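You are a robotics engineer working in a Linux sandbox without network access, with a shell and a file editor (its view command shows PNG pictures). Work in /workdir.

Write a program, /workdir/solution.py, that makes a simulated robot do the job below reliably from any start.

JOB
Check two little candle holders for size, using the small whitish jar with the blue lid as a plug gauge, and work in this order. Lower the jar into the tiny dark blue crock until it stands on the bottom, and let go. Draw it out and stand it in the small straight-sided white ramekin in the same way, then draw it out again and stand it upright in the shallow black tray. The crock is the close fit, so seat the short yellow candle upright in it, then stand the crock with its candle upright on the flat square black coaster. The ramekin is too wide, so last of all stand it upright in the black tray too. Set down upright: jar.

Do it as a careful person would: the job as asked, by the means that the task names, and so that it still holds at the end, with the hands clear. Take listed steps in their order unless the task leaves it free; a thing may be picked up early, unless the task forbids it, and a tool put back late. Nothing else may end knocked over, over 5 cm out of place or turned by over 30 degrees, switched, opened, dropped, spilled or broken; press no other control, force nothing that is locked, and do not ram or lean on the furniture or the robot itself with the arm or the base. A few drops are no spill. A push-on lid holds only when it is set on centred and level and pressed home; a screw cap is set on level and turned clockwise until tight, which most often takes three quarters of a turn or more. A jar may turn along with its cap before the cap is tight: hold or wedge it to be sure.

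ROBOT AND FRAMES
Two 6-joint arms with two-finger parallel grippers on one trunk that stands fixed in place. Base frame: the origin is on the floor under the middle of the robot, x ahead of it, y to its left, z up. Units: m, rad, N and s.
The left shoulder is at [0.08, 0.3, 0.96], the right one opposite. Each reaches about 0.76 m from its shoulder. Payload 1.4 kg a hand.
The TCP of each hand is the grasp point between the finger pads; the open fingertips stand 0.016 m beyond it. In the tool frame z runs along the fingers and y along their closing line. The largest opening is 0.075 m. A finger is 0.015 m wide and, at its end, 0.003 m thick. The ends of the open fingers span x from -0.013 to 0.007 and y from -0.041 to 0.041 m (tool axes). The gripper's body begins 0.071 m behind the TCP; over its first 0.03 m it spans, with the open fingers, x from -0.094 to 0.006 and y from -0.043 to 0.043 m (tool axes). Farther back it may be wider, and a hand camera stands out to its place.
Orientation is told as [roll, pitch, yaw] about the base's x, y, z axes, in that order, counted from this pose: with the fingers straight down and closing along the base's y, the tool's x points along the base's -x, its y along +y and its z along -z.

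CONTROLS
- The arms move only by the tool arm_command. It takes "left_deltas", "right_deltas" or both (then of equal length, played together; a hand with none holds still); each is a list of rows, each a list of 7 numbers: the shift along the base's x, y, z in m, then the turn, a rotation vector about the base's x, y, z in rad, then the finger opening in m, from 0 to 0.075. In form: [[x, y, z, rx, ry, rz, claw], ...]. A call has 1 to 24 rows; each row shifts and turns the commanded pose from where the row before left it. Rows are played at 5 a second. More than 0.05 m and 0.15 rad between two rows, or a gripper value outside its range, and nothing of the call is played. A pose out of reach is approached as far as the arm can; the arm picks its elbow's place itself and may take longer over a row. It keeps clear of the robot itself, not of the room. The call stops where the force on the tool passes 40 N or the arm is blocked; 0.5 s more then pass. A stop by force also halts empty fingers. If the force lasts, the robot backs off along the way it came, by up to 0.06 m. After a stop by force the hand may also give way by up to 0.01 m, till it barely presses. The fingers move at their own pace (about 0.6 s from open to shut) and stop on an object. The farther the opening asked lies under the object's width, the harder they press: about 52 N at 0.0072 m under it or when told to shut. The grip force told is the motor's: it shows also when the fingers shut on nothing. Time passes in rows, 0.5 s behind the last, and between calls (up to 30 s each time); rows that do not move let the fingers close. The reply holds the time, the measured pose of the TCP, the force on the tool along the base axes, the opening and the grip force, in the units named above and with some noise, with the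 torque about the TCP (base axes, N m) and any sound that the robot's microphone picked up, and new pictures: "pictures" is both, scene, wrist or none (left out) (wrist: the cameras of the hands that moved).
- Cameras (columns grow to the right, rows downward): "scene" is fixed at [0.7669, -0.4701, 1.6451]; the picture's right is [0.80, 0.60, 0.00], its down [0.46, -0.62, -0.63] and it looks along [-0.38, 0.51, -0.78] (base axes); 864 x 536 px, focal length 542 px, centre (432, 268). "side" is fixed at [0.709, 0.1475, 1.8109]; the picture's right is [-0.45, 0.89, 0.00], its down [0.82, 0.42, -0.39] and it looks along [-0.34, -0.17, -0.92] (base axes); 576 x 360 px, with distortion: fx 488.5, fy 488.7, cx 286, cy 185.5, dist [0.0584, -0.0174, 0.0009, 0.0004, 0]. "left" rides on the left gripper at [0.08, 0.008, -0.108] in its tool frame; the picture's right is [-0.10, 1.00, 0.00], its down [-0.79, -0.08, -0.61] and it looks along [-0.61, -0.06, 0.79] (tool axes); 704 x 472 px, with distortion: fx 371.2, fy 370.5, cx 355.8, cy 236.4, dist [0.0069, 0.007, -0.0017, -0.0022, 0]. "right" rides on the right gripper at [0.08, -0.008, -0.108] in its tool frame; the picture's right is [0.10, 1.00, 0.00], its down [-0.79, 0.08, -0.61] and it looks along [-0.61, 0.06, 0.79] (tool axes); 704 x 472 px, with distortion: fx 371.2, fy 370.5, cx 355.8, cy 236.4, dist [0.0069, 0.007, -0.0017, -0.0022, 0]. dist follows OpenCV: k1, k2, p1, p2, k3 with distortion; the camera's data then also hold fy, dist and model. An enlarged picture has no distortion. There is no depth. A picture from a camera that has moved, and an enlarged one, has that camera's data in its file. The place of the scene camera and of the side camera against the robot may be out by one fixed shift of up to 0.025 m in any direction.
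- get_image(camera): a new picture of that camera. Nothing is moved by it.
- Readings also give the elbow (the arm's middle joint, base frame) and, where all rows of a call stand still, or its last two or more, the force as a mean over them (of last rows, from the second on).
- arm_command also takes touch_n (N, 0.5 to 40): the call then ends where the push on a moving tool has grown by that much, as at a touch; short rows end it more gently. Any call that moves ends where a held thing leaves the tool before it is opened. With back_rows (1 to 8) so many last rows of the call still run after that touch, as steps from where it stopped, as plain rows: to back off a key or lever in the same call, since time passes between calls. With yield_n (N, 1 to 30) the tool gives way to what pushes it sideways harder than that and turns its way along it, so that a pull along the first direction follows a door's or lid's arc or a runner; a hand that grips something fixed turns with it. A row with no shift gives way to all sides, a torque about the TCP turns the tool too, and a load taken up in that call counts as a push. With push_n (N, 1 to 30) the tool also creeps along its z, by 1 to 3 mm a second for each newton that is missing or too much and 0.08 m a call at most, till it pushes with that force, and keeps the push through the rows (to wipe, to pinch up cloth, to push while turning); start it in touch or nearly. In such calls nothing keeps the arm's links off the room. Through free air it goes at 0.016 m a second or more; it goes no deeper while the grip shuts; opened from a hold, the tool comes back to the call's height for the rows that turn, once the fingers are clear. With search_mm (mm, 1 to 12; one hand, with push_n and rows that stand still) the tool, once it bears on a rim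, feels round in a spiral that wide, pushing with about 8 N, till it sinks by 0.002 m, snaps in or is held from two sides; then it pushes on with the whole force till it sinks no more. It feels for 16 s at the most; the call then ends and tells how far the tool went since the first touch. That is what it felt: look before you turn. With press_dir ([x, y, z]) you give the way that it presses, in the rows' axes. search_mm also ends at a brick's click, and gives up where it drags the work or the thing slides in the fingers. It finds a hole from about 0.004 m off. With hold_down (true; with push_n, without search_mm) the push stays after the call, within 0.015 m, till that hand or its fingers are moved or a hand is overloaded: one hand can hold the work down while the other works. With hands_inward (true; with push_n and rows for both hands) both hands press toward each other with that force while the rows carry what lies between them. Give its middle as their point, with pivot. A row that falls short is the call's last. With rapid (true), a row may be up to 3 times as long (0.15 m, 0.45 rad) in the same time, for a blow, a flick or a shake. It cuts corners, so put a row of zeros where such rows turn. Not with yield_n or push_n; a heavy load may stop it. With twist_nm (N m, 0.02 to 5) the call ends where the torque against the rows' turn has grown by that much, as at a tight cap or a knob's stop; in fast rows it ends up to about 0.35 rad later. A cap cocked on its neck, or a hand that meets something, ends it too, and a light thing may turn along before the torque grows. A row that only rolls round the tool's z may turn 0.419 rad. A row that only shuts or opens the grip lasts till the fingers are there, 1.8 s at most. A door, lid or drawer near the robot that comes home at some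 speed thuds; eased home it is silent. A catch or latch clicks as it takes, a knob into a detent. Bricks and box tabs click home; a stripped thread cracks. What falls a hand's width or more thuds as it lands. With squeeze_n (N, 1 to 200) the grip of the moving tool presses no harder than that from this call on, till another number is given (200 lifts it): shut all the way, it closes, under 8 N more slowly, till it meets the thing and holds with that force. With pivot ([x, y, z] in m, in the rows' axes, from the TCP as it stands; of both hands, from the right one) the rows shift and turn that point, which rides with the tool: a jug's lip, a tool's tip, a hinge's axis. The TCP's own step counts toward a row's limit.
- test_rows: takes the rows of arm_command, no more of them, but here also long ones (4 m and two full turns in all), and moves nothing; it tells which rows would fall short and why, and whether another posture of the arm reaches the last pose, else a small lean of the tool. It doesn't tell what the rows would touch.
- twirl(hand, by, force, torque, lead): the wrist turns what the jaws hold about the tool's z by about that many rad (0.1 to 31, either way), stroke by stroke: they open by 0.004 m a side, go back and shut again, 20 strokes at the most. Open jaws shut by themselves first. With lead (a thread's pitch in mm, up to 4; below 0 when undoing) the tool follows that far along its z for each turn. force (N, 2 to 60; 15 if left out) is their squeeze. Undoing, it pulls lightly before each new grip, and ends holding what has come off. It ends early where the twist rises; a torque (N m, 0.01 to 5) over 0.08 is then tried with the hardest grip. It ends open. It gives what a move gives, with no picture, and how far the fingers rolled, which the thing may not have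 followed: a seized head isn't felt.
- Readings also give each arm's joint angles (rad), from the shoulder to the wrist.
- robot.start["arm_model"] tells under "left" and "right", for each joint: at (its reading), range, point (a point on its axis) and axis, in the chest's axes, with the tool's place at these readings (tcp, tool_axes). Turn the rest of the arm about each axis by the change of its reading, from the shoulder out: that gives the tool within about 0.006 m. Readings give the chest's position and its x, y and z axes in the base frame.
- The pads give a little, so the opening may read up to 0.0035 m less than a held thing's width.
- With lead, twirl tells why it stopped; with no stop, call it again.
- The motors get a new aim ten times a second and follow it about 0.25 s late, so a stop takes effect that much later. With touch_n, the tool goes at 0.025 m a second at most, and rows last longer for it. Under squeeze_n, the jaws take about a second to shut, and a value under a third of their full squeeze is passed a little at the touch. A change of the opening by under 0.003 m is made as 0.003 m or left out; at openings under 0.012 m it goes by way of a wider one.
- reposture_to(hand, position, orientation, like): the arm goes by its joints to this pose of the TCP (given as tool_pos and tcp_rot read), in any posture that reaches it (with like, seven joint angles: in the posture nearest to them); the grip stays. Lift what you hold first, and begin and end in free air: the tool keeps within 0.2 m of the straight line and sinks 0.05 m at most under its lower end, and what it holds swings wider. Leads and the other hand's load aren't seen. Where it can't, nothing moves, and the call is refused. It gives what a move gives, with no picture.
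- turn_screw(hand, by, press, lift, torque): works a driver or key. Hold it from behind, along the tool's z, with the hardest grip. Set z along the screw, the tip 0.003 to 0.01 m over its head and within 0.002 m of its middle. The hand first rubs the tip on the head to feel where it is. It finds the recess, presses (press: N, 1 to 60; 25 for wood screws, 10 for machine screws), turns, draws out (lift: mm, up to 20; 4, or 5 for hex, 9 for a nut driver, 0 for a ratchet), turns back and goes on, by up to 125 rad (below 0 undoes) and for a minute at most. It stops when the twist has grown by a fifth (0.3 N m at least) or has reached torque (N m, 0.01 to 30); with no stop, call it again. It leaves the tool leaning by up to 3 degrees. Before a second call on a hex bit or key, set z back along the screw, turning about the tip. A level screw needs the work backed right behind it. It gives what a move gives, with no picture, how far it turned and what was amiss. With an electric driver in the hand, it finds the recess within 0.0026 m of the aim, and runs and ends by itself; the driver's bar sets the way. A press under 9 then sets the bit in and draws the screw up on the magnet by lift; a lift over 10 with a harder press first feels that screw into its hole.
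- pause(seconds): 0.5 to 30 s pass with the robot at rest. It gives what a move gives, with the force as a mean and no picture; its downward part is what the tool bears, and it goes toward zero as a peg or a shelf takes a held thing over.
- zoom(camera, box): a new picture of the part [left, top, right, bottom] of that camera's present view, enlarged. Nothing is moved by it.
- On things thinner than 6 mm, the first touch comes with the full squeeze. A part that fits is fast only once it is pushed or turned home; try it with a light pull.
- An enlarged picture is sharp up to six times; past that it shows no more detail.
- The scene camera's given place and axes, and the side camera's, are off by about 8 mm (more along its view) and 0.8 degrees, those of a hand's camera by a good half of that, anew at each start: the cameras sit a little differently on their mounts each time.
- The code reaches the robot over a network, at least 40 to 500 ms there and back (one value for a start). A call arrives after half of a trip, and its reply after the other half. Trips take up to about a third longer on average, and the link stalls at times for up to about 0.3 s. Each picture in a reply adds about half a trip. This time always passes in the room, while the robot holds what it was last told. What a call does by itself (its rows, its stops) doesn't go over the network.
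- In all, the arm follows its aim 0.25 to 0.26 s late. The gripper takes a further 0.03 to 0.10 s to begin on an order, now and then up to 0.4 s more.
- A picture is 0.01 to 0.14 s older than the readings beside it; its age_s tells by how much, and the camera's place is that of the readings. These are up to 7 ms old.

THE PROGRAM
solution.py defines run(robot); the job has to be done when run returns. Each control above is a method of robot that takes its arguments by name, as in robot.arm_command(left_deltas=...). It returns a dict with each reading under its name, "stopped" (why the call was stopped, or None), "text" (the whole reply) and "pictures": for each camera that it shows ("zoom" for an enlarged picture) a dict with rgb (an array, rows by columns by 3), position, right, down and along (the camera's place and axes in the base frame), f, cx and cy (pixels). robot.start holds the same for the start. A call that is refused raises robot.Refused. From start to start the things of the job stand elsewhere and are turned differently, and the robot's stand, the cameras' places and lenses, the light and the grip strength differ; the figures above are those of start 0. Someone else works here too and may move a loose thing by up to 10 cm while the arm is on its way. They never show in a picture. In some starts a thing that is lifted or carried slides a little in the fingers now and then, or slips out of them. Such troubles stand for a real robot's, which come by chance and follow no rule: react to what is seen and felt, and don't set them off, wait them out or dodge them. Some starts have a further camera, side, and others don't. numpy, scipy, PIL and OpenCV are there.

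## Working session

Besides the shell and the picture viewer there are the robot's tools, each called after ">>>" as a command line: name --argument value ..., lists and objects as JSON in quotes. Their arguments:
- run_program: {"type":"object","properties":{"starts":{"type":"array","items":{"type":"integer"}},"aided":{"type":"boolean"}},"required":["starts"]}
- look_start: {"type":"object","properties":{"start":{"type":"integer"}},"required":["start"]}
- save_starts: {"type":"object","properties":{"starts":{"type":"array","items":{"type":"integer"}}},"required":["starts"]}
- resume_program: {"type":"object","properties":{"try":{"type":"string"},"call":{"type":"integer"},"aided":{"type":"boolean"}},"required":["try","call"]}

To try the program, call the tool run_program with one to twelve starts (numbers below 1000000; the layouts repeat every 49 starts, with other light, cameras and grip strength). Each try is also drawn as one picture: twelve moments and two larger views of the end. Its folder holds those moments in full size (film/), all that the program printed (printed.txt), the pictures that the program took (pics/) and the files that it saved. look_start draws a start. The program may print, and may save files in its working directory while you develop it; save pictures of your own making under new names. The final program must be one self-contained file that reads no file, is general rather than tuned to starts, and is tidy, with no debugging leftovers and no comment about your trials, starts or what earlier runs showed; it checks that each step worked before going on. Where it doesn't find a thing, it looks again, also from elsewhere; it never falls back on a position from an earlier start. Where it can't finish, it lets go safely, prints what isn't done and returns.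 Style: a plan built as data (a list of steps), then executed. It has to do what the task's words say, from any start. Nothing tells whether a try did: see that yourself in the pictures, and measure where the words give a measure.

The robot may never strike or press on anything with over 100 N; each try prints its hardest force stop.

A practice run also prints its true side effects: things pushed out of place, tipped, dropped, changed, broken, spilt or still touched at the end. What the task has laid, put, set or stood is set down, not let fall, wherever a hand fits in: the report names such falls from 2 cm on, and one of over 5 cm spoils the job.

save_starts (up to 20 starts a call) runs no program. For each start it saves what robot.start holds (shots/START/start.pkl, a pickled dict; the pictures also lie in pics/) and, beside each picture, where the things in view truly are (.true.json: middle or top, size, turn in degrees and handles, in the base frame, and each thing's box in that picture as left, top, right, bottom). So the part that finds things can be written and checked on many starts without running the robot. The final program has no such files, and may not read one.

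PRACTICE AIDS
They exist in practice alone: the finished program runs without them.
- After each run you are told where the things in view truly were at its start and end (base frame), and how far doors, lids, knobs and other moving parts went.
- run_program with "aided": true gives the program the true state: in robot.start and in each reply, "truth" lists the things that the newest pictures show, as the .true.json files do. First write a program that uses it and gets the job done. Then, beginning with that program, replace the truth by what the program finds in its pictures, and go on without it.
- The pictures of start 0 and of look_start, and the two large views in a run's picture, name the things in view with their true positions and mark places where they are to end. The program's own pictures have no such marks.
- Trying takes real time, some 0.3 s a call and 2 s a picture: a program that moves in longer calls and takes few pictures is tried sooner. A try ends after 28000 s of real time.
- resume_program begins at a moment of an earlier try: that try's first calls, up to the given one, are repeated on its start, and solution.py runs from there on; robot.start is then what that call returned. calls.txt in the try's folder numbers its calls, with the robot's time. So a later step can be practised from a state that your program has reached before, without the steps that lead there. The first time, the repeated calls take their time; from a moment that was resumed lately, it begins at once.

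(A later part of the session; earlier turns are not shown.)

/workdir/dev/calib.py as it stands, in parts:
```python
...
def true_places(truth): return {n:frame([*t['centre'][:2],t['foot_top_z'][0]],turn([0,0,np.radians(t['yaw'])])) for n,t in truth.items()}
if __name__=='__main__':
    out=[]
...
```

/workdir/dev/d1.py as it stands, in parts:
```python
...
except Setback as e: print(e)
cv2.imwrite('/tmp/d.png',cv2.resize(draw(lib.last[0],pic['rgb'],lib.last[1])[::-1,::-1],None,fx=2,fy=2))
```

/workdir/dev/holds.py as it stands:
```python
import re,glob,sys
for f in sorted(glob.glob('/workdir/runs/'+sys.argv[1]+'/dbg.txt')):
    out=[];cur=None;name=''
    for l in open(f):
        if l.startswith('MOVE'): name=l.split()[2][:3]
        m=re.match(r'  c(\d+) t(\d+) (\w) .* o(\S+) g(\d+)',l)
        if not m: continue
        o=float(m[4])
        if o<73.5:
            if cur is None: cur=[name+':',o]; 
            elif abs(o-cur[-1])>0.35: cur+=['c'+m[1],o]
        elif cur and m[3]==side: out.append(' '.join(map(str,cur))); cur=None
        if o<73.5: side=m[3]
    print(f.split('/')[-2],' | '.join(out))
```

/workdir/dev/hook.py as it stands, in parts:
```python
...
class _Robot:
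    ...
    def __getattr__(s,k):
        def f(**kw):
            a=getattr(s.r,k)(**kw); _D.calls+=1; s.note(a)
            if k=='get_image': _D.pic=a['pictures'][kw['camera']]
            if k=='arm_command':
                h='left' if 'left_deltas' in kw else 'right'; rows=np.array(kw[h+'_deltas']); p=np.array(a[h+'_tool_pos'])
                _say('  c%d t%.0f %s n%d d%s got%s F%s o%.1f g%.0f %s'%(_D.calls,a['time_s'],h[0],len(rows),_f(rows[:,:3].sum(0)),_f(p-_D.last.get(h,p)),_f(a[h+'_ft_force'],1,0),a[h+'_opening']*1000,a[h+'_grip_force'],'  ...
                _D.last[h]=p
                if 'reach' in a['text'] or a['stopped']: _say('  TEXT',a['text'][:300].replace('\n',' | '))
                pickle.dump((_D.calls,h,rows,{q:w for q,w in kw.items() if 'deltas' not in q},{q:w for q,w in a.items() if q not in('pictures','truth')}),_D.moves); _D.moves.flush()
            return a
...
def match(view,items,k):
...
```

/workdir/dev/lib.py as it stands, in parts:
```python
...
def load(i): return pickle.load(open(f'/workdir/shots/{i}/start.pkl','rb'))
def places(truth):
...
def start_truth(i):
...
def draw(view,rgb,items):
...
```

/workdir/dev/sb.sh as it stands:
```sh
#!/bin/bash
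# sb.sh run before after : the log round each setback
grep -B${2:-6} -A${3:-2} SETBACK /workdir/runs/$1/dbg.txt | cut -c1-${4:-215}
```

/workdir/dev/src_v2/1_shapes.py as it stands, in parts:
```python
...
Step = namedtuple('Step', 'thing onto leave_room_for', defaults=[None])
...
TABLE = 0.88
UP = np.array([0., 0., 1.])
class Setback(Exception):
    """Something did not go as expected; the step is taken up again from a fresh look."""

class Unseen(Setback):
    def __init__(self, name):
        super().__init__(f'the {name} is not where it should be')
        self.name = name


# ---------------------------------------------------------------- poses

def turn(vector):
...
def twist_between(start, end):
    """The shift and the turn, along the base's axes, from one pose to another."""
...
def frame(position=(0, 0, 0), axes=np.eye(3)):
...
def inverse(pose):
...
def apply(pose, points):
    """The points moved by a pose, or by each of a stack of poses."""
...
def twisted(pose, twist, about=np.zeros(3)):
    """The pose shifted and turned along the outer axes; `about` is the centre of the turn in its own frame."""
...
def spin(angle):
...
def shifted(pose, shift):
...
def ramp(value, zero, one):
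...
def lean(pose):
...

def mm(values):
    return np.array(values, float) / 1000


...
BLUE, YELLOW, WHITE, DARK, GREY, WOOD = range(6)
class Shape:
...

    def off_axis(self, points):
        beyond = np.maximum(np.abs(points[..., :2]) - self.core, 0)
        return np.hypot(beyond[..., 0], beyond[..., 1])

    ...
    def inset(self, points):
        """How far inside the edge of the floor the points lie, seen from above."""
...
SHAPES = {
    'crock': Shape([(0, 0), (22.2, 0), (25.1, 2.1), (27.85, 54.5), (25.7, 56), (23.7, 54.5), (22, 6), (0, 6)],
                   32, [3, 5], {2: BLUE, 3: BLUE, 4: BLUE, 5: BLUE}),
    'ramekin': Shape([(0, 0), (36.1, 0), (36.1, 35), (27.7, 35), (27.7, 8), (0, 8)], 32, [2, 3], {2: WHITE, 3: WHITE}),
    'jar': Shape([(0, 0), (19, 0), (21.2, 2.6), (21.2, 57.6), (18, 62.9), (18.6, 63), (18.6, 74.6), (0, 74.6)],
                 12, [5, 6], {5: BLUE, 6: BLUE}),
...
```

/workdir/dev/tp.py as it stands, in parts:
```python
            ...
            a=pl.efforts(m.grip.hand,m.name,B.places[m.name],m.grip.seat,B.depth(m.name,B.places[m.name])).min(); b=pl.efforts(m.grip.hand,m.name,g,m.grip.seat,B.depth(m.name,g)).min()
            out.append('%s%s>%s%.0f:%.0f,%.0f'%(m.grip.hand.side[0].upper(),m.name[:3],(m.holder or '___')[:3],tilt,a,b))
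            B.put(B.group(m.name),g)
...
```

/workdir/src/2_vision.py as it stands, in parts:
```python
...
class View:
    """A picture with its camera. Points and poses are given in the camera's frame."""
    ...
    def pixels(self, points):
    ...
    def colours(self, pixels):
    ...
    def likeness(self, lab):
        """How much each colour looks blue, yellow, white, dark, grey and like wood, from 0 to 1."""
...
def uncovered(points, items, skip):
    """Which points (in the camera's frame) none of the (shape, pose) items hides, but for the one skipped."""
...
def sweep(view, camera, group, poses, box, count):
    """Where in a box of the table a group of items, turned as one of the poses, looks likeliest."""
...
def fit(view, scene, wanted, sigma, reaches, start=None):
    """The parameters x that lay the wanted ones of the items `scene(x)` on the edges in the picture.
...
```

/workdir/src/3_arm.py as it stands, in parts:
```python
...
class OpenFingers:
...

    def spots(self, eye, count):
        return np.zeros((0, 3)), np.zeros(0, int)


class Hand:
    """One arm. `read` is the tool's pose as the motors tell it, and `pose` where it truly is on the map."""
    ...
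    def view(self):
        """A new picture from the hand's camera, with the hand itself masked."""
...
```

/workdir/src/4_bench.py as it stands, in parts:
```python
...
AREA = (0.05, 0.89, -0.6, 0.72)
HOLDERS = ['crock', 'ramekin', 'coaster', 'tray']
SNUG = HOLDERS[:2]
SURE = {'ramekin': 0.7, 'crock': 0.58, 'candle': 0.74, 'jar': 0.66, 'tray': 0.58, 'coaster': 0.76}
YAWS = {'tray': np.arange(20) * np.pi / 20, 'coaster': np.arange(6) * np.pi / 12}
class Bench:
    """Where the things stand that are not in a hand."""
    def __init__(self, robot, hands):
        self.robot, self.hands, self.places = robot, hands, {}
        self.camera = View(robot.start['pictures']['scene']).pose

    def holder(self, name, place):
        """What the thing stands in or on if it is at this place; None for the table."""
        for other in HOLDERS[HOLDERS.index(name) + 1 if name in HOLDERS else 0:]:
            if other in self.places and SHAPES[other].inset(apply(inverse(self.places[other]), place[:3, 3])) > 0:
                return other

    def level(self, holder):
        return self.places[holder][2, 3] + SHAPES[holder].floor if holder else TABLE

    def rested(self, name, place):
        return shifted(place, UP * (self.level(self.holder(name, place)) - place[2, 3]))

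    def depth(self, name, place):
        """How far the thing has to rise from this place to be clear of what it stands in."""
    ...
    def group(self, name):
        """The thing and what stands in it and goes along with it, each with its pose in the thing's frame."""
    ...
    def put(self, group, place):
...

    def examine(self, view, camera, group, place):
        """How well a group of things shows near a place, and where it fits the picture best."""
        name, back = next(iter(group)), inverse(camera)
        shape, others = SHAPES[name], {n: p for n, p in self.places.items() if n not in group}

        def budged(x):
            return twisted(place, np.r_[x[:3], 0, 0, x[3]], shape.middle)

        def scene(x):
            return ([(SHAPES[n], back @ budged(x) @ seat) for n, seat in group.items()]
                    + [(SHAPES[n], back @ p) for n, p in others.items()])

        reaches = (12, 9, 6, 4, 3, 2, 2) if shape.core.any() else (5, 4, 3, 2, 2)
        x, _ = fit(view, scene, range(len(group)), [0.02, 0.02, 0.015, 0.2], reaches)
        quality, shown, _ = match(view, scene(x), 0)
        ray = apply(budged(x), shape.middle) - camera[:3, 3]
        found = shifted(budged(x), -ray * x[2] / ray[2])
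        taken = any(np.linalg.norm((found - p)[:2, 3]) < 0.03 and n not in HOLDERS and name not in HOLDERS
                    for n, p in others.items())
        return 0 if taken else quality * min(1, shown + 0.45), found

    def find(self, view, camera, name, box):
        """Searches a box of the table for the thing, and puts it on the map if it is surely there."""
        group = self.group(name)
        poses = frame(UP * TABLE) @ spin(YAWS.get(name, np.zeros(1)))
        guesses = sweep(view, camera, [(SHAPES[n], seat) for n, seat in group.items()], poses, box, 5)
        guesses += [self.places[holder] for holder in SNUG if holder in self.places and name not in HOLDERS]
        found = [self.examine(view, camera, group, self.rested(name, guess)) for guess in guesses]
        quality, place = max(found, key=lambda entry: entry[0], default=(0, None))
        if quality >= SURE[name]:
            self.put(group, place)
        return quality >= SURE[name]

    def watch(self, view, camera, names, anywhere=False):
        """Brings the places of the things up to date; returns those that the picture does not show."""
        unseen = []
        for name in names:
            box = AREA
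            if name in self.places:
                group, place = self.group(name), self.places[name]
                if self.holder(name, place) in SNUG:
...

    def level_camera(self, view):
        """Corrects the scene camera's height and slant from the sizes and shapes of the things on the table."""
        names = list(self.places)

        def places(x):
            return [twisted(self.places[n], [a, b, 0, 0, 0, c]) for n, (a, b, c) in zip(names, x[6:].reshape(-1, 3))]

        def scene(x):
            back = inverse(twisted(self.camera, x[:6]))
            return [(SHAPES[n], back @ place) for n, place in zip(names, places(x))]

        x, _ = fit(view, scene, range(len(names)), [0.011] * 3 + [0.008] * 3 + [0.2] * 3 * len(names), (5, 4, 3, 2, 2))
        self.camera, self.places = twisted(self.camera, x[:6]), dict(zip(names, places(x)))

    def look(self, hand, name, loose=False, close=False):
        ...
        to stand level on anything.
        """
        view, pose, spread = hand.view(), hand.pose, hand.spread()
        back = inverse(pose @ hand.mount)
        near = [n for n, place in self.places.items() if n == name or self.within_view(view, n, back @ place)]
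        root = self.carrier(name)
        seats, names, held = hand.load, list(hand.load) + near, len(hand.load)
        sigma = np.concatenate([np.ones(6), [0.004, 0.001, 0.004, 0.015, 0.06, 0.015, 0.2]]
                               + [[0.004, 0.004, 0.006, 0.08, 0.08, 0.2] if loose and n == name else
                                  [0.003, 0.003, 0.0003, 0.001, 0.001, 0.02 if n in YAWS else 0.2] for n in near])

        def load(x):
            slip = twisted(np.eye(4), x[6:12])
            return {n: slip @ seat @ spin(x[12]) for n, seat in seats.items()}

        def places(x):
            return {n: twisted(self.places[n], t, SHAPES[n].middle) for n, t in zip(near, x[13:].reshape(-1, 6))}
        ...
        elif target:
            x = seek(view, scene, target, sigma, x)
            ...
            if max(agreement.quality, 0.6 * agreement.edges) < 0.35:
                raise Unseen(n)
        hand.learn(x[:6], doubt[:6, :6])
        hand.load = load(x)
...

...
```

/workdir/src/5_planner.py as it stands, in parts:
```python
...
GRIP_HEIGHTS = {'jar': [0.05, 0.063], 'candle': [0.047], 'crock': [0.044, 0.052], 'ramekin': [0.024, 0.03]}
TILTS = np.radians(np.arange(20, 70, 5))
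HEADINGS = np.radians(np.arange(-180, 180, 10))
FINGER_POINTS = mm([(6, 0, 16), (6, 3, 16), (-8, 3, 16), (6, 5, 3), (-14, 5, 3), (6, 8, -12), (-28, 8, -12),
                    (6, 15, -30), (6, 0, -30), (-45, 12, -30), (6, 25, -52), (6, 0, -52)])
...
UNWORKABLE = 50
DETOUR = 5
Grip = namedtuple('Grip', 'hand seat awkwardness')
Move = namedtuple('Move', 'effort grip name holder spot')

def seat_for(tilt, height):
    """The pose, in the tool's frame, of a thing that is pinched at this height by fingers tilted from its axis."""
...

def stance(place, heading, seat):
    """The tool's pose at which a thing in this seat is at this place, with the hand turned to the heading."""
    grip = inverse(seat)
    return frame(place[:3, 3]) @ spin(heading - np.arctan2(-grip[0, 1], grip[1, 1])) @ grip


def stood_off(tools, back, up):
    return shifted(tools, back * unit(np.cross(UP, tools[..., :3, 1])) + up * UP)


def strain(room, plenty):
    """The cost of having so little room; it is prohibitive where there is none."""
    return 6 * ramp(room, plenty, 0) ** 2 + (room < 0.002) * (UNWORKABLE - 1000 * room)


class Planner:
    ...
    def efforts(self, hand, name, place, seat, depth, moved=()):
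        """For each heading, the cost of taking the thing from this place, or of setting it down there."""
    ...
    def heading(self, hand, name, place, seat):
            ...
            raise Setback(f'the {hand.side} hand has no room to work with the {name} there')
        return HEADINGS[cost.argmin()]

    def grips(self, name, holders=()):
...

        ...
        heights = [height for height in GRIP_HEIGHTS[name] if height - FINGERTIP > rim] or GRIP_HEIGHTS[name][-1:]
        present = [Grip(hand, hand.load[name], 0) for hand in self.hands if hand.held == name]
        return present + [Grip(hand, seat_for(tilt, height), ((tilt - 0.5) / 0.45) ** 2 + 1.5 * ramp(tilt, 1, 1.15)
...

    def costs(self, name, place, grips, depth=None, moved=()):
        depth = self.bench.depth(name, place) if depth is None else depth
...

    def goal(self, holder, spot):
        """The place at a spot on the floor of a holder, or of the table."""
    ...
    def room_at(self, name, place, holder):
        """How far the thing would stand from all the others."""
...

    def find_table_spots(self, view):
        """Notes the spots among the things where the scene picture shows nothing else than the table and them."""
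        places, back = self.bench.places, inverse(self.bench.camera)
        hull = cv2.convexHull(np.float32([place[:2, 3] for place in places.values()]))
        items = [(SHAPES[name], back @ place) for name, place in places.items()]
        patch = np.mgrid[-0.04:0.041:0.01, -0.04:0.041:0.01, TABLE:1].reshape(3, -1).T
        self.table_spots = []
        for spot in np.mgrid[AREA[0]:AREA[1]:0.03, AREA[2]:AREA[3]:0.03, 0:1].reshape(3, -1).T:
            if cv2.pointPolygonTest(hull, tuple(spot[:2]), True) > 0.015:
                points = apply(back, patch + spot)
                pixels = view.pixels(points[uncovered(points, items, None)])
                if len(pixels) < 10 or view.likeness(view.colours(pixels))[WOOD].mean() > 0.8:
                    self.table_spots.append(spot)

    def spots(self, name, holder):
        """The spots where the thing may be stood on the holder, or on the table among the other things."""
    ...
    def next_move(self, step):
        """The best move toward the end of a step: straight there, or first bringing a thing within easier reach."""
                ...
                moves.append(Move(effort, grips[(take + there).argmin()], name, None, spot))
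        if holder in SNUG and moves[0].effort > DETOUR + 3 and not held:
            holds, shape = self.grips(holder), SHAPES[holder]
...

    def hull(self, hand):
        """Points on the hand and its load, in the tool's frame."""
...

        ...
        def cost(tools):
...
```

```bash
cd /workdir && python dev/holds.py '01[56]*'; python dev/grips.py '01[56]*' jar; for r in 016_start13 016_start12; do echo == $r; dev/sb.sh $r 9 4; done; grep -h "^W" runs/016_start13/dbg.txt | cut -c1-200 | head -12
```

```text
015_start7 jar: 40.9 | jar: 40.3 | jar: 41.2 | can: 38.6 | cro: 54.3 | ram: 71.1 c250 70.6
016_start10 jar: 41.1 | jar: 40.0 | jar: 41.1 | jar: 41.4 | can: 38.5 | cro: 54.4 | ram: 71.0
016_start11 jar: 40.5 | jar: 53.8 | jar: 40.5 | jar: 41.2 | can: 38.9 | cro: 54.8 | ram: 70.8
016_start12 jar: 40.0 | jar: 40.8 | jar: 40.8 | jar: 41.2 | can: 38.4 c158 0.0 | can: 38.4 | cro: 54.8 | ram: 70.8
016_start13 jar: 41.1 | jar: 41.1 | jar: 41.1 | can: 38.8 | cro: 54.1 | ram: 67.3
016_start14 jar: 40.6 | jar: 40.6 | jar: 41.2 | can: 38.6 | cro: 54.8 | ram: 67.3
016_start15 jar: 41.0 | jar: 41.0 | jar: 41.1 | can: 38.7 | cro: 54.6 | ram: 66.4
016_start8 jar: 41.0 | jar: 41.0 c91 39.1 | jar: 41.0 | can: 38.8 | cro: 54.7 | ram: 71.1
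016_start9 jar: 41.0 | jar: 41.0 | jar: 41.0 | can: 38.9 | cro: 54.4 c215 54.0 | ram: 70.2
tip 34.6 open 41.1 axisz 45.4 off 1.5 tilt 29 016_start15/looks/023
tip 35.0 open 41.2 axisz 45.7 off 0.3 tilt 43 016_start12/looks/024
tip 36.7 open 41.2 axisz 47.3 off 1.6 tilt 45 016_start11/looks/024
tip 37.7 open 41.2 axisz 48.5 off 2.1 tilt 40 016_start14/looks/023
tip 38.3 open 41.1 axisz 48.9 off 2.5 tilt 45 016_start10/looks/024
tip 38.5 open 41.0 axisz 49.2 off 0.3 tilt 40 016_start8/looks/023
tip 39.3 open 41.0 axisz 50.1 off 2.0 tilt 36 016_start9/looks/023
tip 39.3 open 41.1 axisz 49.9 off 1.2 tilt 45 016_start13/looks/022
tip 40.2 open 40.9 axisz 50.7 off 0.4 tilt 46 015_start7/looks/023
tip 49.5 open 41.1 axisz 58.7 off 1.6 tilt 65 016_start10/looks/015
tip 50.0 open 40.9 axisz 60.4 off 0.2 tilt 50 015_start7/looks/006
tip 50.7 open 40.6 axisz 60.9 off 1.3 tilt 53 016_start14/looks/014
tip 50.8 open 41.0 axisz 61.6 off 0.3 tilt 40 016_start9/looks/006
tip 51.0 open 41.1 axisz 61.2 off 1.6 tilt 54 016_start13/looks/014
tip 51.4 open 40.8 axisz 61.0 off 1.2 tilt 61 016_start12/looks/007
tip 51.5 open 41.0 axisz 61.8 off 1.0 tilt 51 016_start9/looks/015
tip 52.2 open 41.0 axisz 61.9 off 1.5 tilt 59 016_start8/looks/006
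tip 52.3 open 41.1 axisz 62.4 off 0.9 tilt 55 016_start13/looks/006
tip 52.6 open 41.1 axisz 62.9 off 3.4 tilt 52 016_start10/looks/006
tip 52.9 open 41.0 axisz 63.5 off 0.6 tilt 45 016_start15/looks/014
tip 53.0 open 40.6 axisz 63.1 off 1.1 tilt 54 016_start14/looks/006
tip 53.1 open 40.8 axisz 62.8 off 1.4 tilt 60 016_start12/looks/015
tip 53.3 open 41.0 axisz 63.9 off 0.4 tilt 45 016_start15/looks/006
tip 53.8 open 40.5 axisz 63.8 off 0.5 tilt 56 016_start11/looks/015
tip 53.9 open 39.1 axisz 63.7 off 0.8 tilt 60 016_start8/looks/015
tip 54.5 open 40.5 axisz 64.5 off 1.0 tilt 56 016_start11/looks/006
tip 54.8 open 40.0 axisz 64.5 off 0.1 tilt 60 015_start7/looks/015
== 016_start13
  c112 t170 l n1 d[-0.6 -0.3 -1.0] got[0.2 0.2 0.8] F[4 -2 2] o75.1 g0 
  c113 t171 l n1 d[-0.4 -0.9 -0.7] got[-0.6 -0.6 -1.8] F[-4 0 -0] o75.1 g0 
  c114 t174 l n6 d[0.0 0.0 0.0] got[0.0 -0.3 -0.1] F[-4 2 1] o41.1 g32 
  c115 t175 l n2 d[-0.1 -0.0 15.0] got[-5.3 1.6 5.8] F[-8 3 -4] o41.1 g31 
  c116 t176 l n2 d[5.2 -1.6 15.1] got[5.5 -1.6 14.6] F[2 -1 0] o41.1 g32 
  c117 t178 l n2 d[-0.4 -0.0 15.0] got[-1.0 -1.0 8.2] F[-11 3 -4] o41.1 g31 
  c118 t179 l n2 d[0.5 1.0 15.0] got[2.6 0.9 16.1] F[-9 2 -5] o41.1 g32 
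  c119 t184 l n20 d[-123.6 272.2 -2.6] got[-121.8 270.7 -3.8] F[3 -0 0] o41.1 g31 
W9 c120 unseen [] moved ['tray[6 25]'] maperr ram[2 19] cro[1 20] can[2 19] tra[1 20] coa[4 18]
SETBACK c120 the tray has been moved
  c121 t189 l n20 d[80.3 -174.4 -3.7] got[74.2 -171.4 -0.2] F[-7 1 -4] o41.1 g31 
W10 c122 unseen [] moved [] maperr ram[2 19] cro[1 20] can[2 19] tra[1 20] coa[4 18]
MOVE left jar > tray [65 0 0] tilt 45 effort 0.0
  c123 t196 l n20 d[-59.1 198.7 1.4] got[-54.3 194.2 -3.1] F[8 3 2] o41.1 g31 
== 016_start12
  c151 t232 r n2 d[15.3 2.0 -10.1] got[12.2 1.9 -13.1] F[-5 -1 -0] o74.4 g0 
  c152 t233 r n1 d[10.1 1.0 -1.5] got[9.8 1.3 -1.8] F[-5 -1 1] o74.4 g0 
L29 c153 r candle: ram 0.92/0.5 cro 0.84/0.4 can 0.70/1.0 coa 0.83/0.8 | jump[-0.2 -0.6 0.5][-0.0 0.2 0.0] 0.4s 
  c154 t234 r n1 d[1.0 0.2 -0.3] got[1.4 -0.1 0.6] F[-4 -0 0] o74.4 g0 
  c155 t238 r n6 d[0.0 0.0 0.0] got[2.3 0.9 2.6] F[-3 -0 1] o38.4 g31 
  c156 t239 r n2 d[0.1 0.0 15.0] got[-2.0 -0.5 1.2] F[1 1 -4] o38.4 g32 
  c157 t240 r n2 d[2.1 0.5 14.9] got[2.0 -0.5 14.1] F[2 1 -3] o38.4 g32 
  c158 t242 r n24 d[132.8 50.1 65.1] got[38.0 4.0 65.1] F[4 -0 1] o0.0 g0 stopped in row 5 (right hand): the held thing left the tool; the commanded pose is now the measured one
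  TEXT time_s: 242.1 | left_tool_pos: [0.1531, 0.5352, 1.058] | left_tcp_rot: [0.03, -0.516, 1.157] | left_ft_force: [1.0, -0.3, 0.8] | left_moment: [-0.02, 0.0, 0.04] | left_opening: 0.0752 | left_grip_force: 0.0 |
SETBACK c158 the candle has slipped out of the fingers
  c159 t244 r n4 d[0.0 0.0 0.0] got[-0.1 -0.8 -0.5] F[1 1 1] o75.2 g0 
  c160 t246 r n7 d[-53.6 -9.4 45.8] got[-50.3 -7.9 45.6] F[3 0 -1] o75.2 g0 
  c161 t252 r n24 d[-300.9 -259.4 -3.5] got[-303.5 -259.6 -5.8] F[-1 3 -7] o75.2 g0 
  c162 t254 r n6 d[-72.6 -41.0 4.3] got[-72.4 -40.8 5.4] F[2 1 -3] o75.2 g0 
W1 c0 unseen [] moved [] maperr ram[-1 15] cro[-1 16] can[-1 16] jar[-1 16] tra[-2 18] coa[-2 15]
W2 c3 unseen [] moved [] maperr ram[-1 15] cro[-1 16] can[-1 16] jar[-1 16] tra[-2 18] coa[-2 15]
W3 c7 unseen [] moved [] maperr ram[3 19] cro[2 19] can[2 18] jar[2 19] tra[2 22] coa[2 17]
W4 c10 unseen [] moved [] maperr ram[2 20] cro[3 18] can[2 18] jar[2 19] tra[3 21] coa[3 17]
W5 c29 unseen ['ramekin', 'tray'] moved [] maperr ram[1 19] cro[4 19] can[1 20] tra[3 21] coa[4 18]
W6 c58 unseen ['tray'] moved [] maperr ram[1 19] cro[2 19] can[1 20] tra[3 21] coa[4 18] jar[4 19]
W7 c79 unseen [] moved ['tray[-7 -25]'] maperr ram[2 20] cro[1 19] can[4 19] tra[-4 -5] coa[4 19]
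W8 c101 unseen ['tray'] moved [] maperr ram[2 19] cro[1 19] can[4 19] tra[-4 -5] coa[4 18] jar[0 19]
W9 c120 unseen [] moved ['tray[6 25]'] maperr ram[2 19] cro[1 20] can[2 19] tra[1 20] coa[4 18]
W10 c122 unseen [] moved [] maperr ram[2 19] cro[1 20] can[2 19] tra[1 20] coa[4 18]
W11 c124 unseen [] moved [] maperr ram[2 19] cro[1 20] can[2 19] tra[1 20] coa[4 18]
W12 c140 unseen [] moved [] maperr ram[2 19] cro[1 20] can[2 19] tra[1 20] coa[4 18] jar[2 20]
```

```bash
cd /workdir/dev && cat > dw.py <<'E'
from lib import *
import sys,types
def restore_w(f):
    b,pic,blocked,camera,names,k,truth,calls=pickle.load(open(f,'rb'))
    B=Bench.__new__(Bench); B.__dict__.update(pickle.loads(b)); B.hands=[]
    v=View(pic); v.blocked=blocked
    return B,v,pic,camera,names,k,truth,calls
if __name__=='__main__':
    B,v,pic,camera,names,k,truth,calls=restore_w(sys.argv[1])
    for n in B.places:
        it=[(SHAPES[q],inverse(camera)@p) for q,p in B.places.items()]
        q,f=B.examine(v,camera,B.group(n),B.places[n]); print(n,'old',np.round(match(v,it,list(B.places).index(n)),2),'examined %.2f'%q,np.round(twist_between(B.places[n],f)*1000))
    a=draw(v,pic['rgb'],[(SHAPES[q],inverse(camera)@p) for q,p in B.places.items()])
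    print(B.watch(v,camera,names,**k))
    b=draw(v,pic['rgb'],[(SHAPES[q],inverse(camera)@p) for q,p in B.places.items()])
    cv2.imwrite('/tmp/d.png',np.hstack([a,b]))
E
python dw.py ../runs/016_start13/looks/w007.pkl
```

```text
ramekin old [0.97 0.92 0.97] examined 0.97 [ 1. -1.  0.  0.  0. -1.]
crock old [0.8 1.  0.8] examined 0.93 [  1.  -1.   0.  -0.  -0. -28.]
candle old [0.99 1.   0.99] examined 1.00 [-1. -0.  0. -0.  0.  3.]
tray old [0.62 0.47 0.62] examined 0.50 [ 3.  1.  0.  0. -0. -4.]
coaster old [0.91 1.   0.91] examined 1.00 [-2. -1.  0. -0. -0.  2.]
[]
```

View /tmp/d.png

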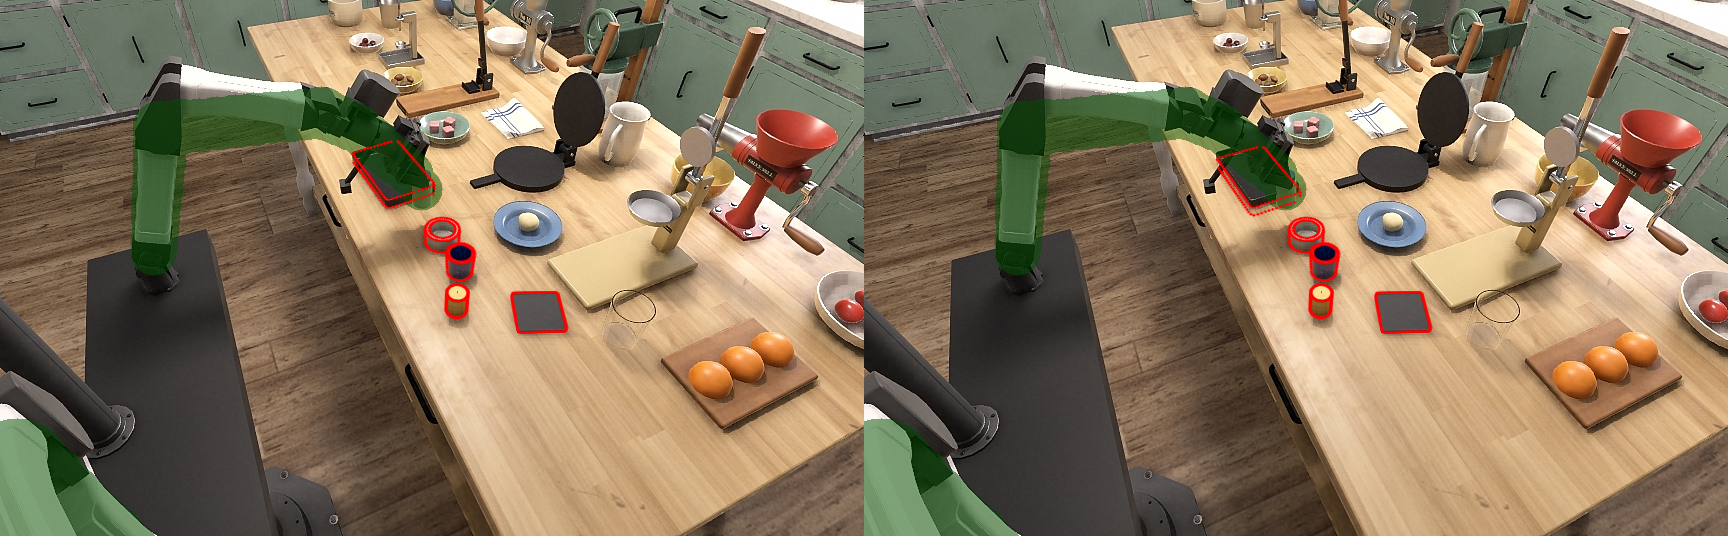

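```bash
cd /workdir/dev && cat > t9.py <<'E'
from dw import *
import collections
R=collections.defaultdict(list)
for f in sorted(glob.glob('/workdir/runs/01[56]_*/looks/w*.pkl')):
    B,v,pic,camera,names,k,truth,calls=restore_w(f)
    if 'crock' not in B.places or 'ramekin' not in B.places: continue
    for n in ('jar','candle'):
        here=B.holder(n,B.places[n]) if n in B.places else None
        for h in SNUG:
            P=dict(B.places)
            if here==h: q,_=B.examine(v,camera,{n:np.eye(4)},B.places[n]); R[n,h,'present'].append(q)
            elif len(B.group(h))==1:
                q,_=B.examine(v,camera,{n:np.eye(4)},B.rested(n,B.places[h])); R[n,h,'absent'].append(q)
    for h in SNUG:
        g=B.group(h)
        if len(g)>1: R[h,list(g)[1],'holder'].append(B.examine(v,camera,g,B.places[h])[0])
for k,q in sorted(R.items()): print(k,len(q),np.round(np.percentile(q,[0,10,25,50,75,90,100]),2))
E
python t9.py
```

```text
('candle', 'crock', 'absent') 92 [0. 0. 0. 0. 0. 0. 0.]
('candle', 'crock', 'present') 19 [0.05 0.55 0.84 0.88 0.93 0.96 0.99]
('candle', 'ramekin', 'absent') 111 [0.   0.   0.   0.   0.   0.   0.01]
('crock', 'candle', 'holder') 19 [0.3  0.49 0.63 0.76 0.81 0.86 0.89]
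('crock', 'jar', 'holder') 14 [0.5  0.51 0.66 0.82 0.88 0.89 0.9 ]
('jar', 'crock', 'absent') 92 [0.   0.2  0.28 0.36 0.41 0.51 0.57]
('jar', 'crock', 'present') 14 [0.77 0.84 0.91 0.93 0.94 0.95 0.96]
('jar', 'ramekin', 'absent') 111 [0. 0. 0. 0. 0. 0. 0.]
('jar', 'ramekin', 'present') 14 [0.25 0.85 0.87 0.89 0.92 0.93 0.94]
('ramekin', 'jar', 'holder') 14 [0.85 0.86 0.9  0.93 0.97 0.99 0.99]
```

```bash
cd /workdir && rm -rf dev/src_v3 && cp -r src dev/src_v3 && cat > dev/ed.py <<'E'
S,V,A,B,P,W=['/workdir/src/%s.py'%n for n in ('1_shapes','2_vision','3_arm','4_bench','5_planner','6_work')]
def sub(f,a,b,n=1):
    s=open(f).read(); assert s.count(a)==n,(f,a,s.count(a)); open(f,'w').write(s.replace(a,b))
def span(f,a,b,new):
    s=open(f).read(); assert s.count(a)==1,(a,s.count(a)); i=s.index(a); j=s.index(b,i+1) if b else len(s); open(f,'w').write(s[:i]+new+s[j:])
E
cd dev && python - <<'E'
from ed import *
# ---- shapes
span(S,'class Unseen','# ---------------------------------------------------------------- poses','')
sub(S,'''def mm(values):''','''def upright(pose):
    return lean(pose) < 0.17


def mm(values):''')
sub(S,'''    def off_axis(self, points):''','''    def lowest(self, place):
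        return apply(place, self.grid.reshape(-1, 3))[:, 2].min()

    def toppled(self, count):
        """Poses in which the thing lies on its side over the origin, in so many directions."""
        pose = frame(axes=turn([0, np.pi / 2, 0])) @ frame(-self.middle)
        return spin(np.arange(count) * 2 * np.pi / count) @ shifted(pose, -UP * self.lowest(pose))

    def off_axis(self, points):''')

# ---- bench
span(B,'    def holder(self, name, place):','    def level(self','''    def holder(self, name, place):
        """What the thing is in or on if it is at this place; None for the table."""
        for other in HOLDERS[HOLDERS.index(name) + 1 if name in HOLDERS else 0:]:
            if other in self.places:
                shape, there = SHAPES[other], self.places[other]
                middle = apply(inverse(there) @ place, SHAPES[name].middle)
                if shape.inset(middle) > 0 and (upright(there) or 0 < middle[2] < shape.height):
                    return other

''')
sub(B,"return shifted(place, UP * (self.level(self.holder(name, place)) - place[2, 3]))",
'''"""The place brought down onto what is under it, and straightened if it is nearly upright."""
        if upright(place):
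            place = frame(place[:3, 3]) @ spin(np.arctan2(place[1, 0], place[0, 0]))
        return shifted(place, UP * (self.level(self.holder(name, place)) - SHAPES[name].lowest(place)))''')
span(B,'    def examine(self','    def level_camera','''    def examine(self, view, camera, group, place):
        """How well a group of things shows near a place, and where it fits the picture best."""
        name, back = next(iter(group)), inverse(camera)
        shape, others = SHAPES[name], {n: p for n, p in self.places.items() if n not in group}

        def scene(x):
            return ([(SHAPES[n], back @ twisted(place, x, shape.middle) @ seat) for n, seat in group.items()]
                    + [(SHAPES[n], back @ p) for n, p in others.items()])

        reaches = (12, 9, 6, 4, 3, 2, 2) if shape.core.any() else (5, 4, 3, 2, 2)
        tipping = 1e-4 if upright(place) else 0.2
        x, _ = fit(view, scene, range(len(group)), [0.02, 0.02, 0.015, tipping, tipping, 0.2], reaches)
        quality, shown, _ = match(view, scene(x), 0)
        found = twisted(place, x, shape.middle)
        ray = apply(found, shape.middle) - camera[:3, 3]
        found = shifted(found, ray * (shape.lowest(place) - shape.lowest(found)) / ray[2])
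        taken = any(np.linalg.norm((found - p)[:2, 3]) < 0.03 and n not in HOLDERS and name not in HOLDERS
                    for n, p in others.items())
        return 0 if taken else quality * min(1, shown + 0.45), found

    def around(self, name, reach):
        return np.repeat(self.places[name][:2, 3], 2) + [-reach, reach - 0.001] * 2

    def find(self, view, camera, group, poses, box, least):
        """Searches a box of the table for a group of things, and puts it on the map if it shows well enough."""
        name = next(iter(group))
        guesses = sweep(view, camera, [(SHAPES[n], seat) for n, seat in group.items()], frame(UP * TABLE) @ poses, box, 5)
        guesses += [self.places[holder] for holder in SNUG if holder in self.places and name not in HOLDERS]
        found = [self.examine(view, camera, group, self.rested(name, guess)) for guess in guesses]
        quality, place = max(found, key=lambda entry: entry[0], default=(0, None))
        if quality >= least:
            self.put(group, place)
        return quality >= least

    def watch(self, view, camera, names, anywhere=False):
        """Brings the places of the things up to date; returns those that the picture does not show."""
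        unseen = []
        for name in names:
            group, least, known = self.group(name), SURE[name], name in self.places
            if known:
                quality, found = self.examine(view, camera, group, self.places[name])
                if quality >= least:
                    change = twist_between(self.places[name], found) * [1, 1, 0, 0, 0, SHAPES[name].core[0]]
                    if np.linalg.norm(change) > 0.009:
                        self.put(group, found)
                    continue
                least = max(least, quality + 0.15)
            searches = [(spin(YAWS.get(name, np.zeros(1))), AREA if anywhere or not known else self.around(name, 0.12))]
            if name in self.dropped:
                searches.append((SHAPES[name].toppled(16), self.around(name, 0.24)))
            if not any(self.find(view, camera, group, poses, box, least) for poses, box in searches):
                unseen.append(name)
        return unseen

''')
sub(B,"self.robot, self.hands, self.places = robot, hands, {}","self.robot, self.hands, self.places, self.dropped = robot, hands, {}, set()")
sub(B,"if loose and n == name else","if (loose and n == name) or not upright(self.places[n]) else")
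sub(B,"raise Unseen(n)","raise Setback(f'the {n} is not where it should be')")

# ---- planner
span(P,'def stance(place','def strain','''def stance(place, heading, seat):
    """The tool's pose at which a thing in this seat is at this place, with the hand turned round it to the heading."""
    grip, footing = inverse(seat), frame(place[:3, 3])
    if not upright(place):
        footing = footing @ spin(np.arctan2(place[1, 2], place[0, 2])) @ frame(axes=turn([0, lean(place), 0]))
    return footing @ spin(heading - np.arctan2(-grip[0, 1], grip[1, 1])) @ grip


def stood_off(tools, back, up):
    """The poses raised, and drawn back against the way that the fingers point."""
    ahead = tools[..., :3, 2] * [1, 1, 0]
    return shifted(tools, up * UP - back * ahead / np.maximum(np.linalg.norm(ahead, axis=-1, keepdims=True), 0.34))


''')
sub(P,"TILTS = np.radians(np.arange(20, 70, 5))\n","TILTS = np.radians(np.arange(20, 70, 5))\nALL_TILTS = np.radians(np.arange(-140, 150, 10))\n")
sub(P,"'effort grip name holder spot')","'effort grip name holder spot attitude', defaults=[np.eye(4)])")
sub(P,"        return HEADINGS[cost.argmin()]","        return HEADINGS[(cost + self.whim * self.random.uniform(size=len(cost))).argmin()]")
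span(P,"        present = [Grip(hand","    def costs(self",'''        tilts = {tilt: ((tilt - 0.5) / 0.45) ** 2 + 1.5 * ramp(tilt, 1, 1.15) for tilt in TILTS}
        if name in self.bench.places and not upright(self.bench.places[name]):
            tilts = dict.fromkeys(ALL_TILTS, 1)
        present = [Grip(hand, hand.load[name], 0) for hand in self.hands if hand.held == name]
        return present + [Grip(hand, seat_for(tilt, height), awkwardness + 1.5 * rank + self.whim * self.random.uniform())
                          for hand in self.hands for tilt, awkwardness in tilts.items() for rank, height in enumerate(heights)]

''')
sub(P,'''        if holder in SNUG and moves[0].effort > DETOUR + 3 and not held:''','''        if name in self.bench.dropped and min(move.effort for move in moves) > 3 * DETOUR:
            moves += self.turnings(name, grips, take)
        if holder in SNUG and moves[0].effort > DETOUR + 3 and name not in self.bench.dropped and not held:''')
sub(P,'''    def hull(self, hand):''','''    def turnings(self, name, grips, take):
        """Moves that lay a toppled thing down elsewhere, turned so that it can then be stood up."""
        spots = self.spots(name, None)[::2]
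        stand = np.min([self.costs(name, self.goal(None, spot), grips) for spot in spots], 0)
        useful = np.flatnonzero(np.minimum(take, stand) < UNWORKABLE)
        grips, take, stand = [grips[k] for k in useful], take[useful], stand[useful]
        for spot in spots if len(useful) else ():
            for attitude in SHAPES[name].toppled(12):
                there = self.costs(name, self.goal(None, spot) @ attitude, grips)
                effort = 2 * DETOUR + (take + there).min() + (there + stand).min()
                yield Move(effort, grips[(take + there).argmin()], name, None, spot, attitude)

    def hull(self, hand):''')
E
cat > tl.py <<'E'
from lib import *
import types,time,sys
rng=np.random.default_rng(int(sys.argv[1]))
for i in range(int(sys.argv[1]),40,2):
    rb=types.SimpleNamespace(start=load(i)); H=[Hand(rb,h) for h in ('left','right')]; B=Bench(rb,H); v=View(rb.start['pictures']['scene']); B.places=start_truth(i); B.level_camera(v); pl=Planner(B,H); pl.find_table_spots(v); B.places=start_truth(i); out=[]; t=time.time()
    name=['jar','candle'][rng.integers(2)]; a,b=B.places[name][:3,3],B.places['crock'][:3,3]
    while True:
        p=frame(a+(b-a)*rng.uniform()+np.r_[rng.normal(size=2)*0.04,0])
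        if pl.room_at(name,p,None)>0.015: break
    yaw=rng.integers(36); B.places[name]=p@SHAPES[name].toppled(36)[yaw]; B.dropped.add(name)
    for k in range(4):
        m=pl.next_move(Step(name,None)); g=pl.goal(m.holder,m.spot)@m.attitude
        z=inverse(m.grip.seat)[:3,2]; tilt=np.degrees(np.arctan2(z[0],-z[2]))
        a=pl.efforts(m.grip.hand,m.name,B.places[m.name],m.grip.seat,B.depth(m.name,B.places[m.name])).min(); b=pl.efforts(m.grip.hand,m.name,g,m.grip.seat,B.depth(m.name,g)).min()
        out.append('%s>%s%.0f:%.0f,%.0f'%(m.grip.hand.side[0].upper(),'up' if upright(g) else 'lie',tilt,a,b))
        B.put(B.group(m.name),g)
        if upright(g) or m.effort>50: break
    print(i,name,np.round(p[:2,3],2),'top toward',yaw*10,'%.0fs'%(time.time()-t),' '.join(out),'FAIL'*bool(m.effort>50),flush=True)
E
export OMP_NUM_THREADS=1 && (python tl.py 0 > /tmp/a0 & python tl.py 1 > /tmp/a1; wait); cat /tmp/a0 /tmp/a1 | sort -n
```

```text
0 candle [ 0.46 -0.19] top toward 220 2s R>up-40:1,1 
1 jar [ 0.58 -0.1 ] top toward 180 4s R>up-40:0,2 
2 jar [ 0.56 -0.07] top toward 290 10s R>up-60:70,2 FAIL
3 jar [ 0.57 -0.19] top toward 140 6s R>up-50:1,2 
4 candle [ 0.66 -0.14] top toward 190 3s R>up-50:0,2 
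5 candle [ 0.55 -0.17] top toward 190 1s R>up-40:1,1 
6 candle [ 0.49 -0.1 ] top toward 60 4s R>lie120:4,3 L>up-40:4,2 
7 jar [ 0.51 -0.05] top toward 160 4s L>up-40:0,1 
8 jar [ 0.67 -0.08] top toward 240 9s R>up-40:59,7 FAIL
9 candle [0.5  0.02] top toward 90 2s L>up-50:3,2 
10 jar [ 0.54 -0.06] top toward 350 37s R>lie130:0,1 L>up-50:1,2 
11 jar [ 0.56 -0.13] top toward 350 34s R>lie130:0,3 L>up60:2,0 
12 candle [ 0.58 -0.17] top toward 250 2s R>up-50:1,2 
13 candle [ 0.56 -0.01] top toward 90 1s L>up60:69,1 FAIL
14 candle [ 0.6  -0.03] top toward 80 3s L>up-40:70,8 FAIL
15 candle [ 0.54 -0.16] top toward 100 3s R>lie-80:4,2 R>up-50:0,2 
16 candle [ 0.51 -0.18] top toward 30 5s L>up-60:149,7 FAIL
17 candle [ 0.56 -0.18] top toward 290 21s R>lie-80:5,0 R>up-40:1,1 
18 candle [ 0.49 -0.13] top toward 70 9s R>lie110:1,1 L>up-50:6,2 
19 jar [0.64 0.01] top toward 20 30s R>lie140:4,5 L>up-40:8,7 
20 candle [ 0.71 -0.06] top toward 220 4s R>up-30:133,3 FAIL
21 candle [0.48 0.01] top toward 150 1s R>up60:7,0 
22 jar [ 0.45 -0.16] top toward 280 5s R>up60:2,0 
24 candle [ 0.51 -0.11] top toward 330 2s R>lie100:3,5 R>up60:5,0 Traceback (most recent call last):
  File "/workdir/dev/tl.py", line 12, in <module>
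    m=pl.next_move(Step(name,None)); g=pl.goal(m.holder,m.spot)@m.attitude
  File "<string>", line 1049, in next_move
lib.Setback: there is no room for the jar
Traceback (most recent call last):
  File "/workdir/dev/tl.py", line 12, in <module>
    m=pl.next_move(Step(name,None)); g=pl.goal(m.holder,m.spot)@m.attitude
  File "<string>", line 1049, in next_move
lib.Setback: there is no room for the jar
```

```bash
cd /workdir/dev && cat > ts.py <<'E'
from lib import *
import types,sys
ims=[]
for i in map(int,sys.argv[1:]):
    rb=types.SimpleNamespace(start=load(i)); H=[Hand(rb,h) for h in ('left','right')]; B=Bench(rb,H); v=View(rb.start['pictures']['scene']); B.places=start_truth(i); B.level_camera(v); pl=Planner(B,H); pl.find_table_spots(v)
    im=rb.start['pictures']['scene']['rgb'][...,::-1].copy(); w=v.likeness(v.lab)[WOOD]
    im[w<0.5]=im[w<0.5]//2+np.uint8([90,0,0])
    ok=[tuple(s) for s in pl.spots('jar',None)]
    for s in pl.table_spots: cv2.circle(im,tuple(np.round(v.pixels(apply(inverse(B.camera),s+UP*TABLE))).astype(int).tolist()),3,(0,160,0) if tuple(s) in ok else (0,0,255),-1)
    cv2.putText(im,str(i),(5,25),0,1,(0,0,255),2); ims.append(cv2.resize(im,None,fx=.62,fy=.62,interpolation=cv2.INTER_AREA))
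cv2.imwrite('/tmp/m.png',np.vstack([np.hstack(ims[k:k+3]) for k in range(0,len(ims),3)]))
E
python ts.py 23 26 32 15 20 3 29 34 38
```

```text
(no output)
```

View /tmp/m.png

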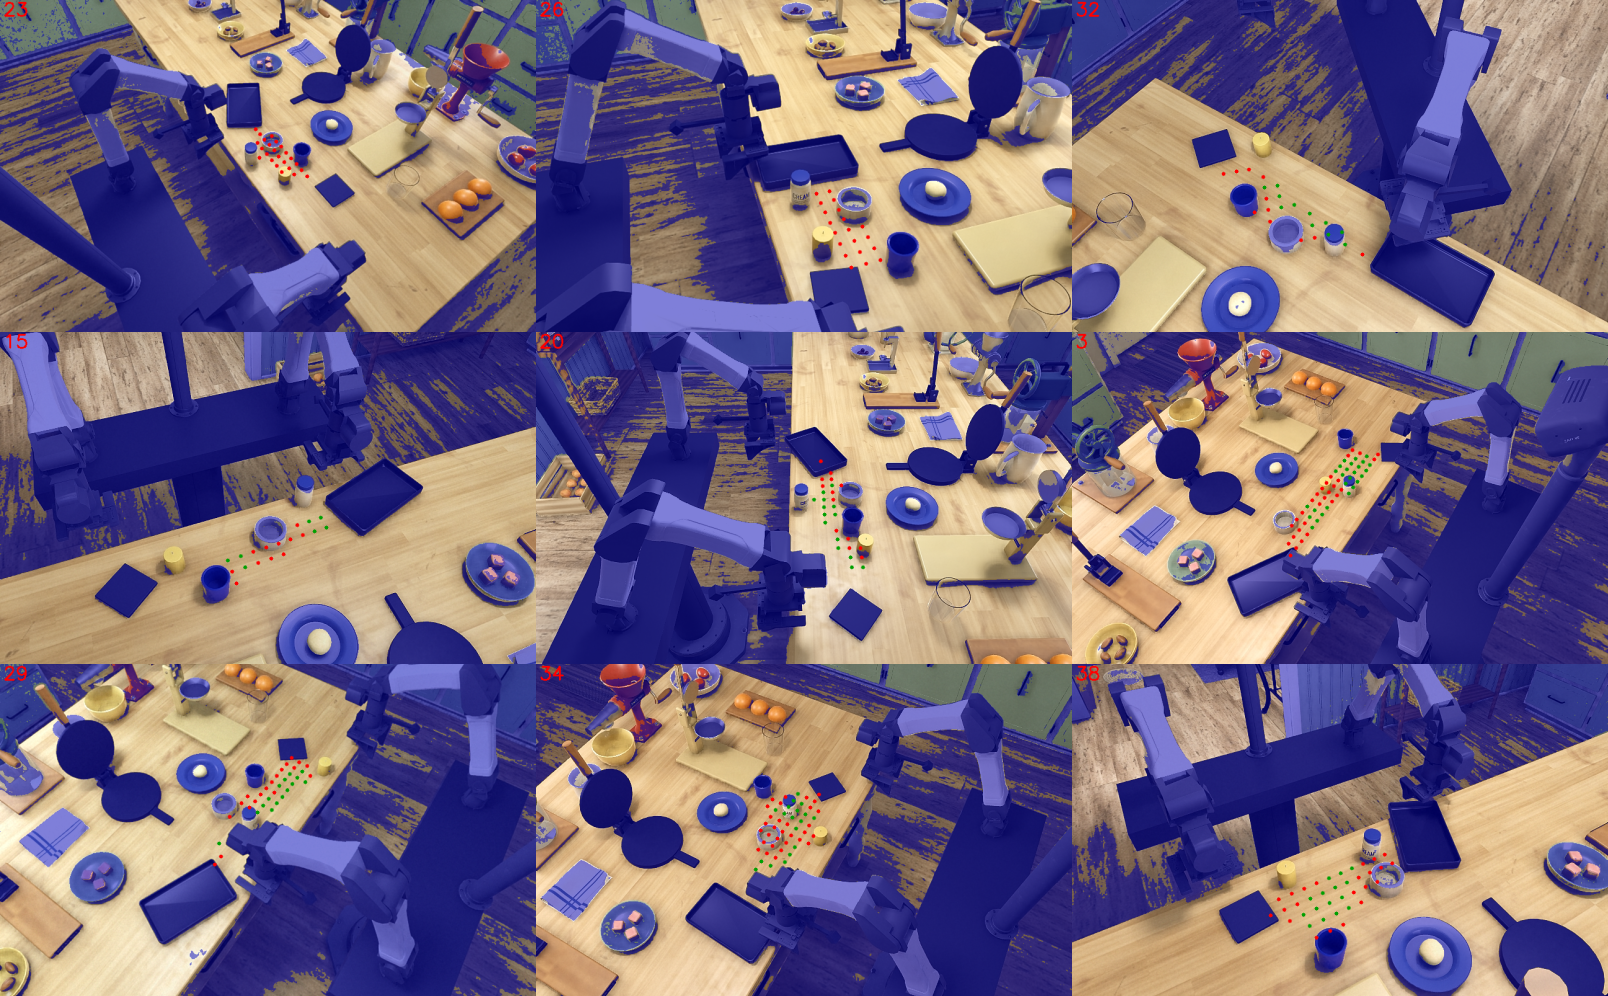

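```bash
cd /workdir/dev && python - <<'E'
from ed import *
span(P,'    def find_table_spots','    def spots(self','''    def find_table_spots(self, view):
        """Notes the spots, among the things and just short of them, where the picture shows only the table or them."""
        places, back = self.bench.places, inverse(self.bench.camera)
        hull = cv2.convexHull(np.float32([place[:2, 3] - [short, 0] for place in places.values() for short in (0, 0.1)]))
        items = [(SHAPES[name], back @ place) for name, place in places.items()]
        patch = np.mgrid[-0.045:0.046:0.01, -0.045:0.046:0.01, TABLE:1].reshape(3, -1).T
        self.table_spots = []
        for spot in np.mgrid[AREA[0]:AREA[1]:0.025, AREA[2]:AREA[3]:0.025, 0:1].reshape(3, -1).T:
            if cv2.pointPolygonTest(hull, tuple(spot[:2]), True) > 0:
                points = apply(back, patch + spot)
                pixels = view.pixels(points[uncovered(points, items, None)])
                if len(pixels) > 10 and view.likeness(view.colours(pixels))[WOOD].mean() > 0.9:
                    self.table_spots.append(spot)

''')
s=open('ts.py').read().replace("B.places=start_truth(i); B.level_camera(v)","B.watch(v,B.camera,SURE); B.level_camera(v)").replace("    im[w<0.5]=","    0;#").replace("fx=.62,fy=.62","fx=.46,fy=.46").replace("k+3","k+4").replace("len(ims),3","len(ims),4")
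open('ts.py','w').write(s)
E
python ts.py 23 26 32 15 20 3 29 34 38 0 13 17 5 9 14 36
```

```text
(no output)
```

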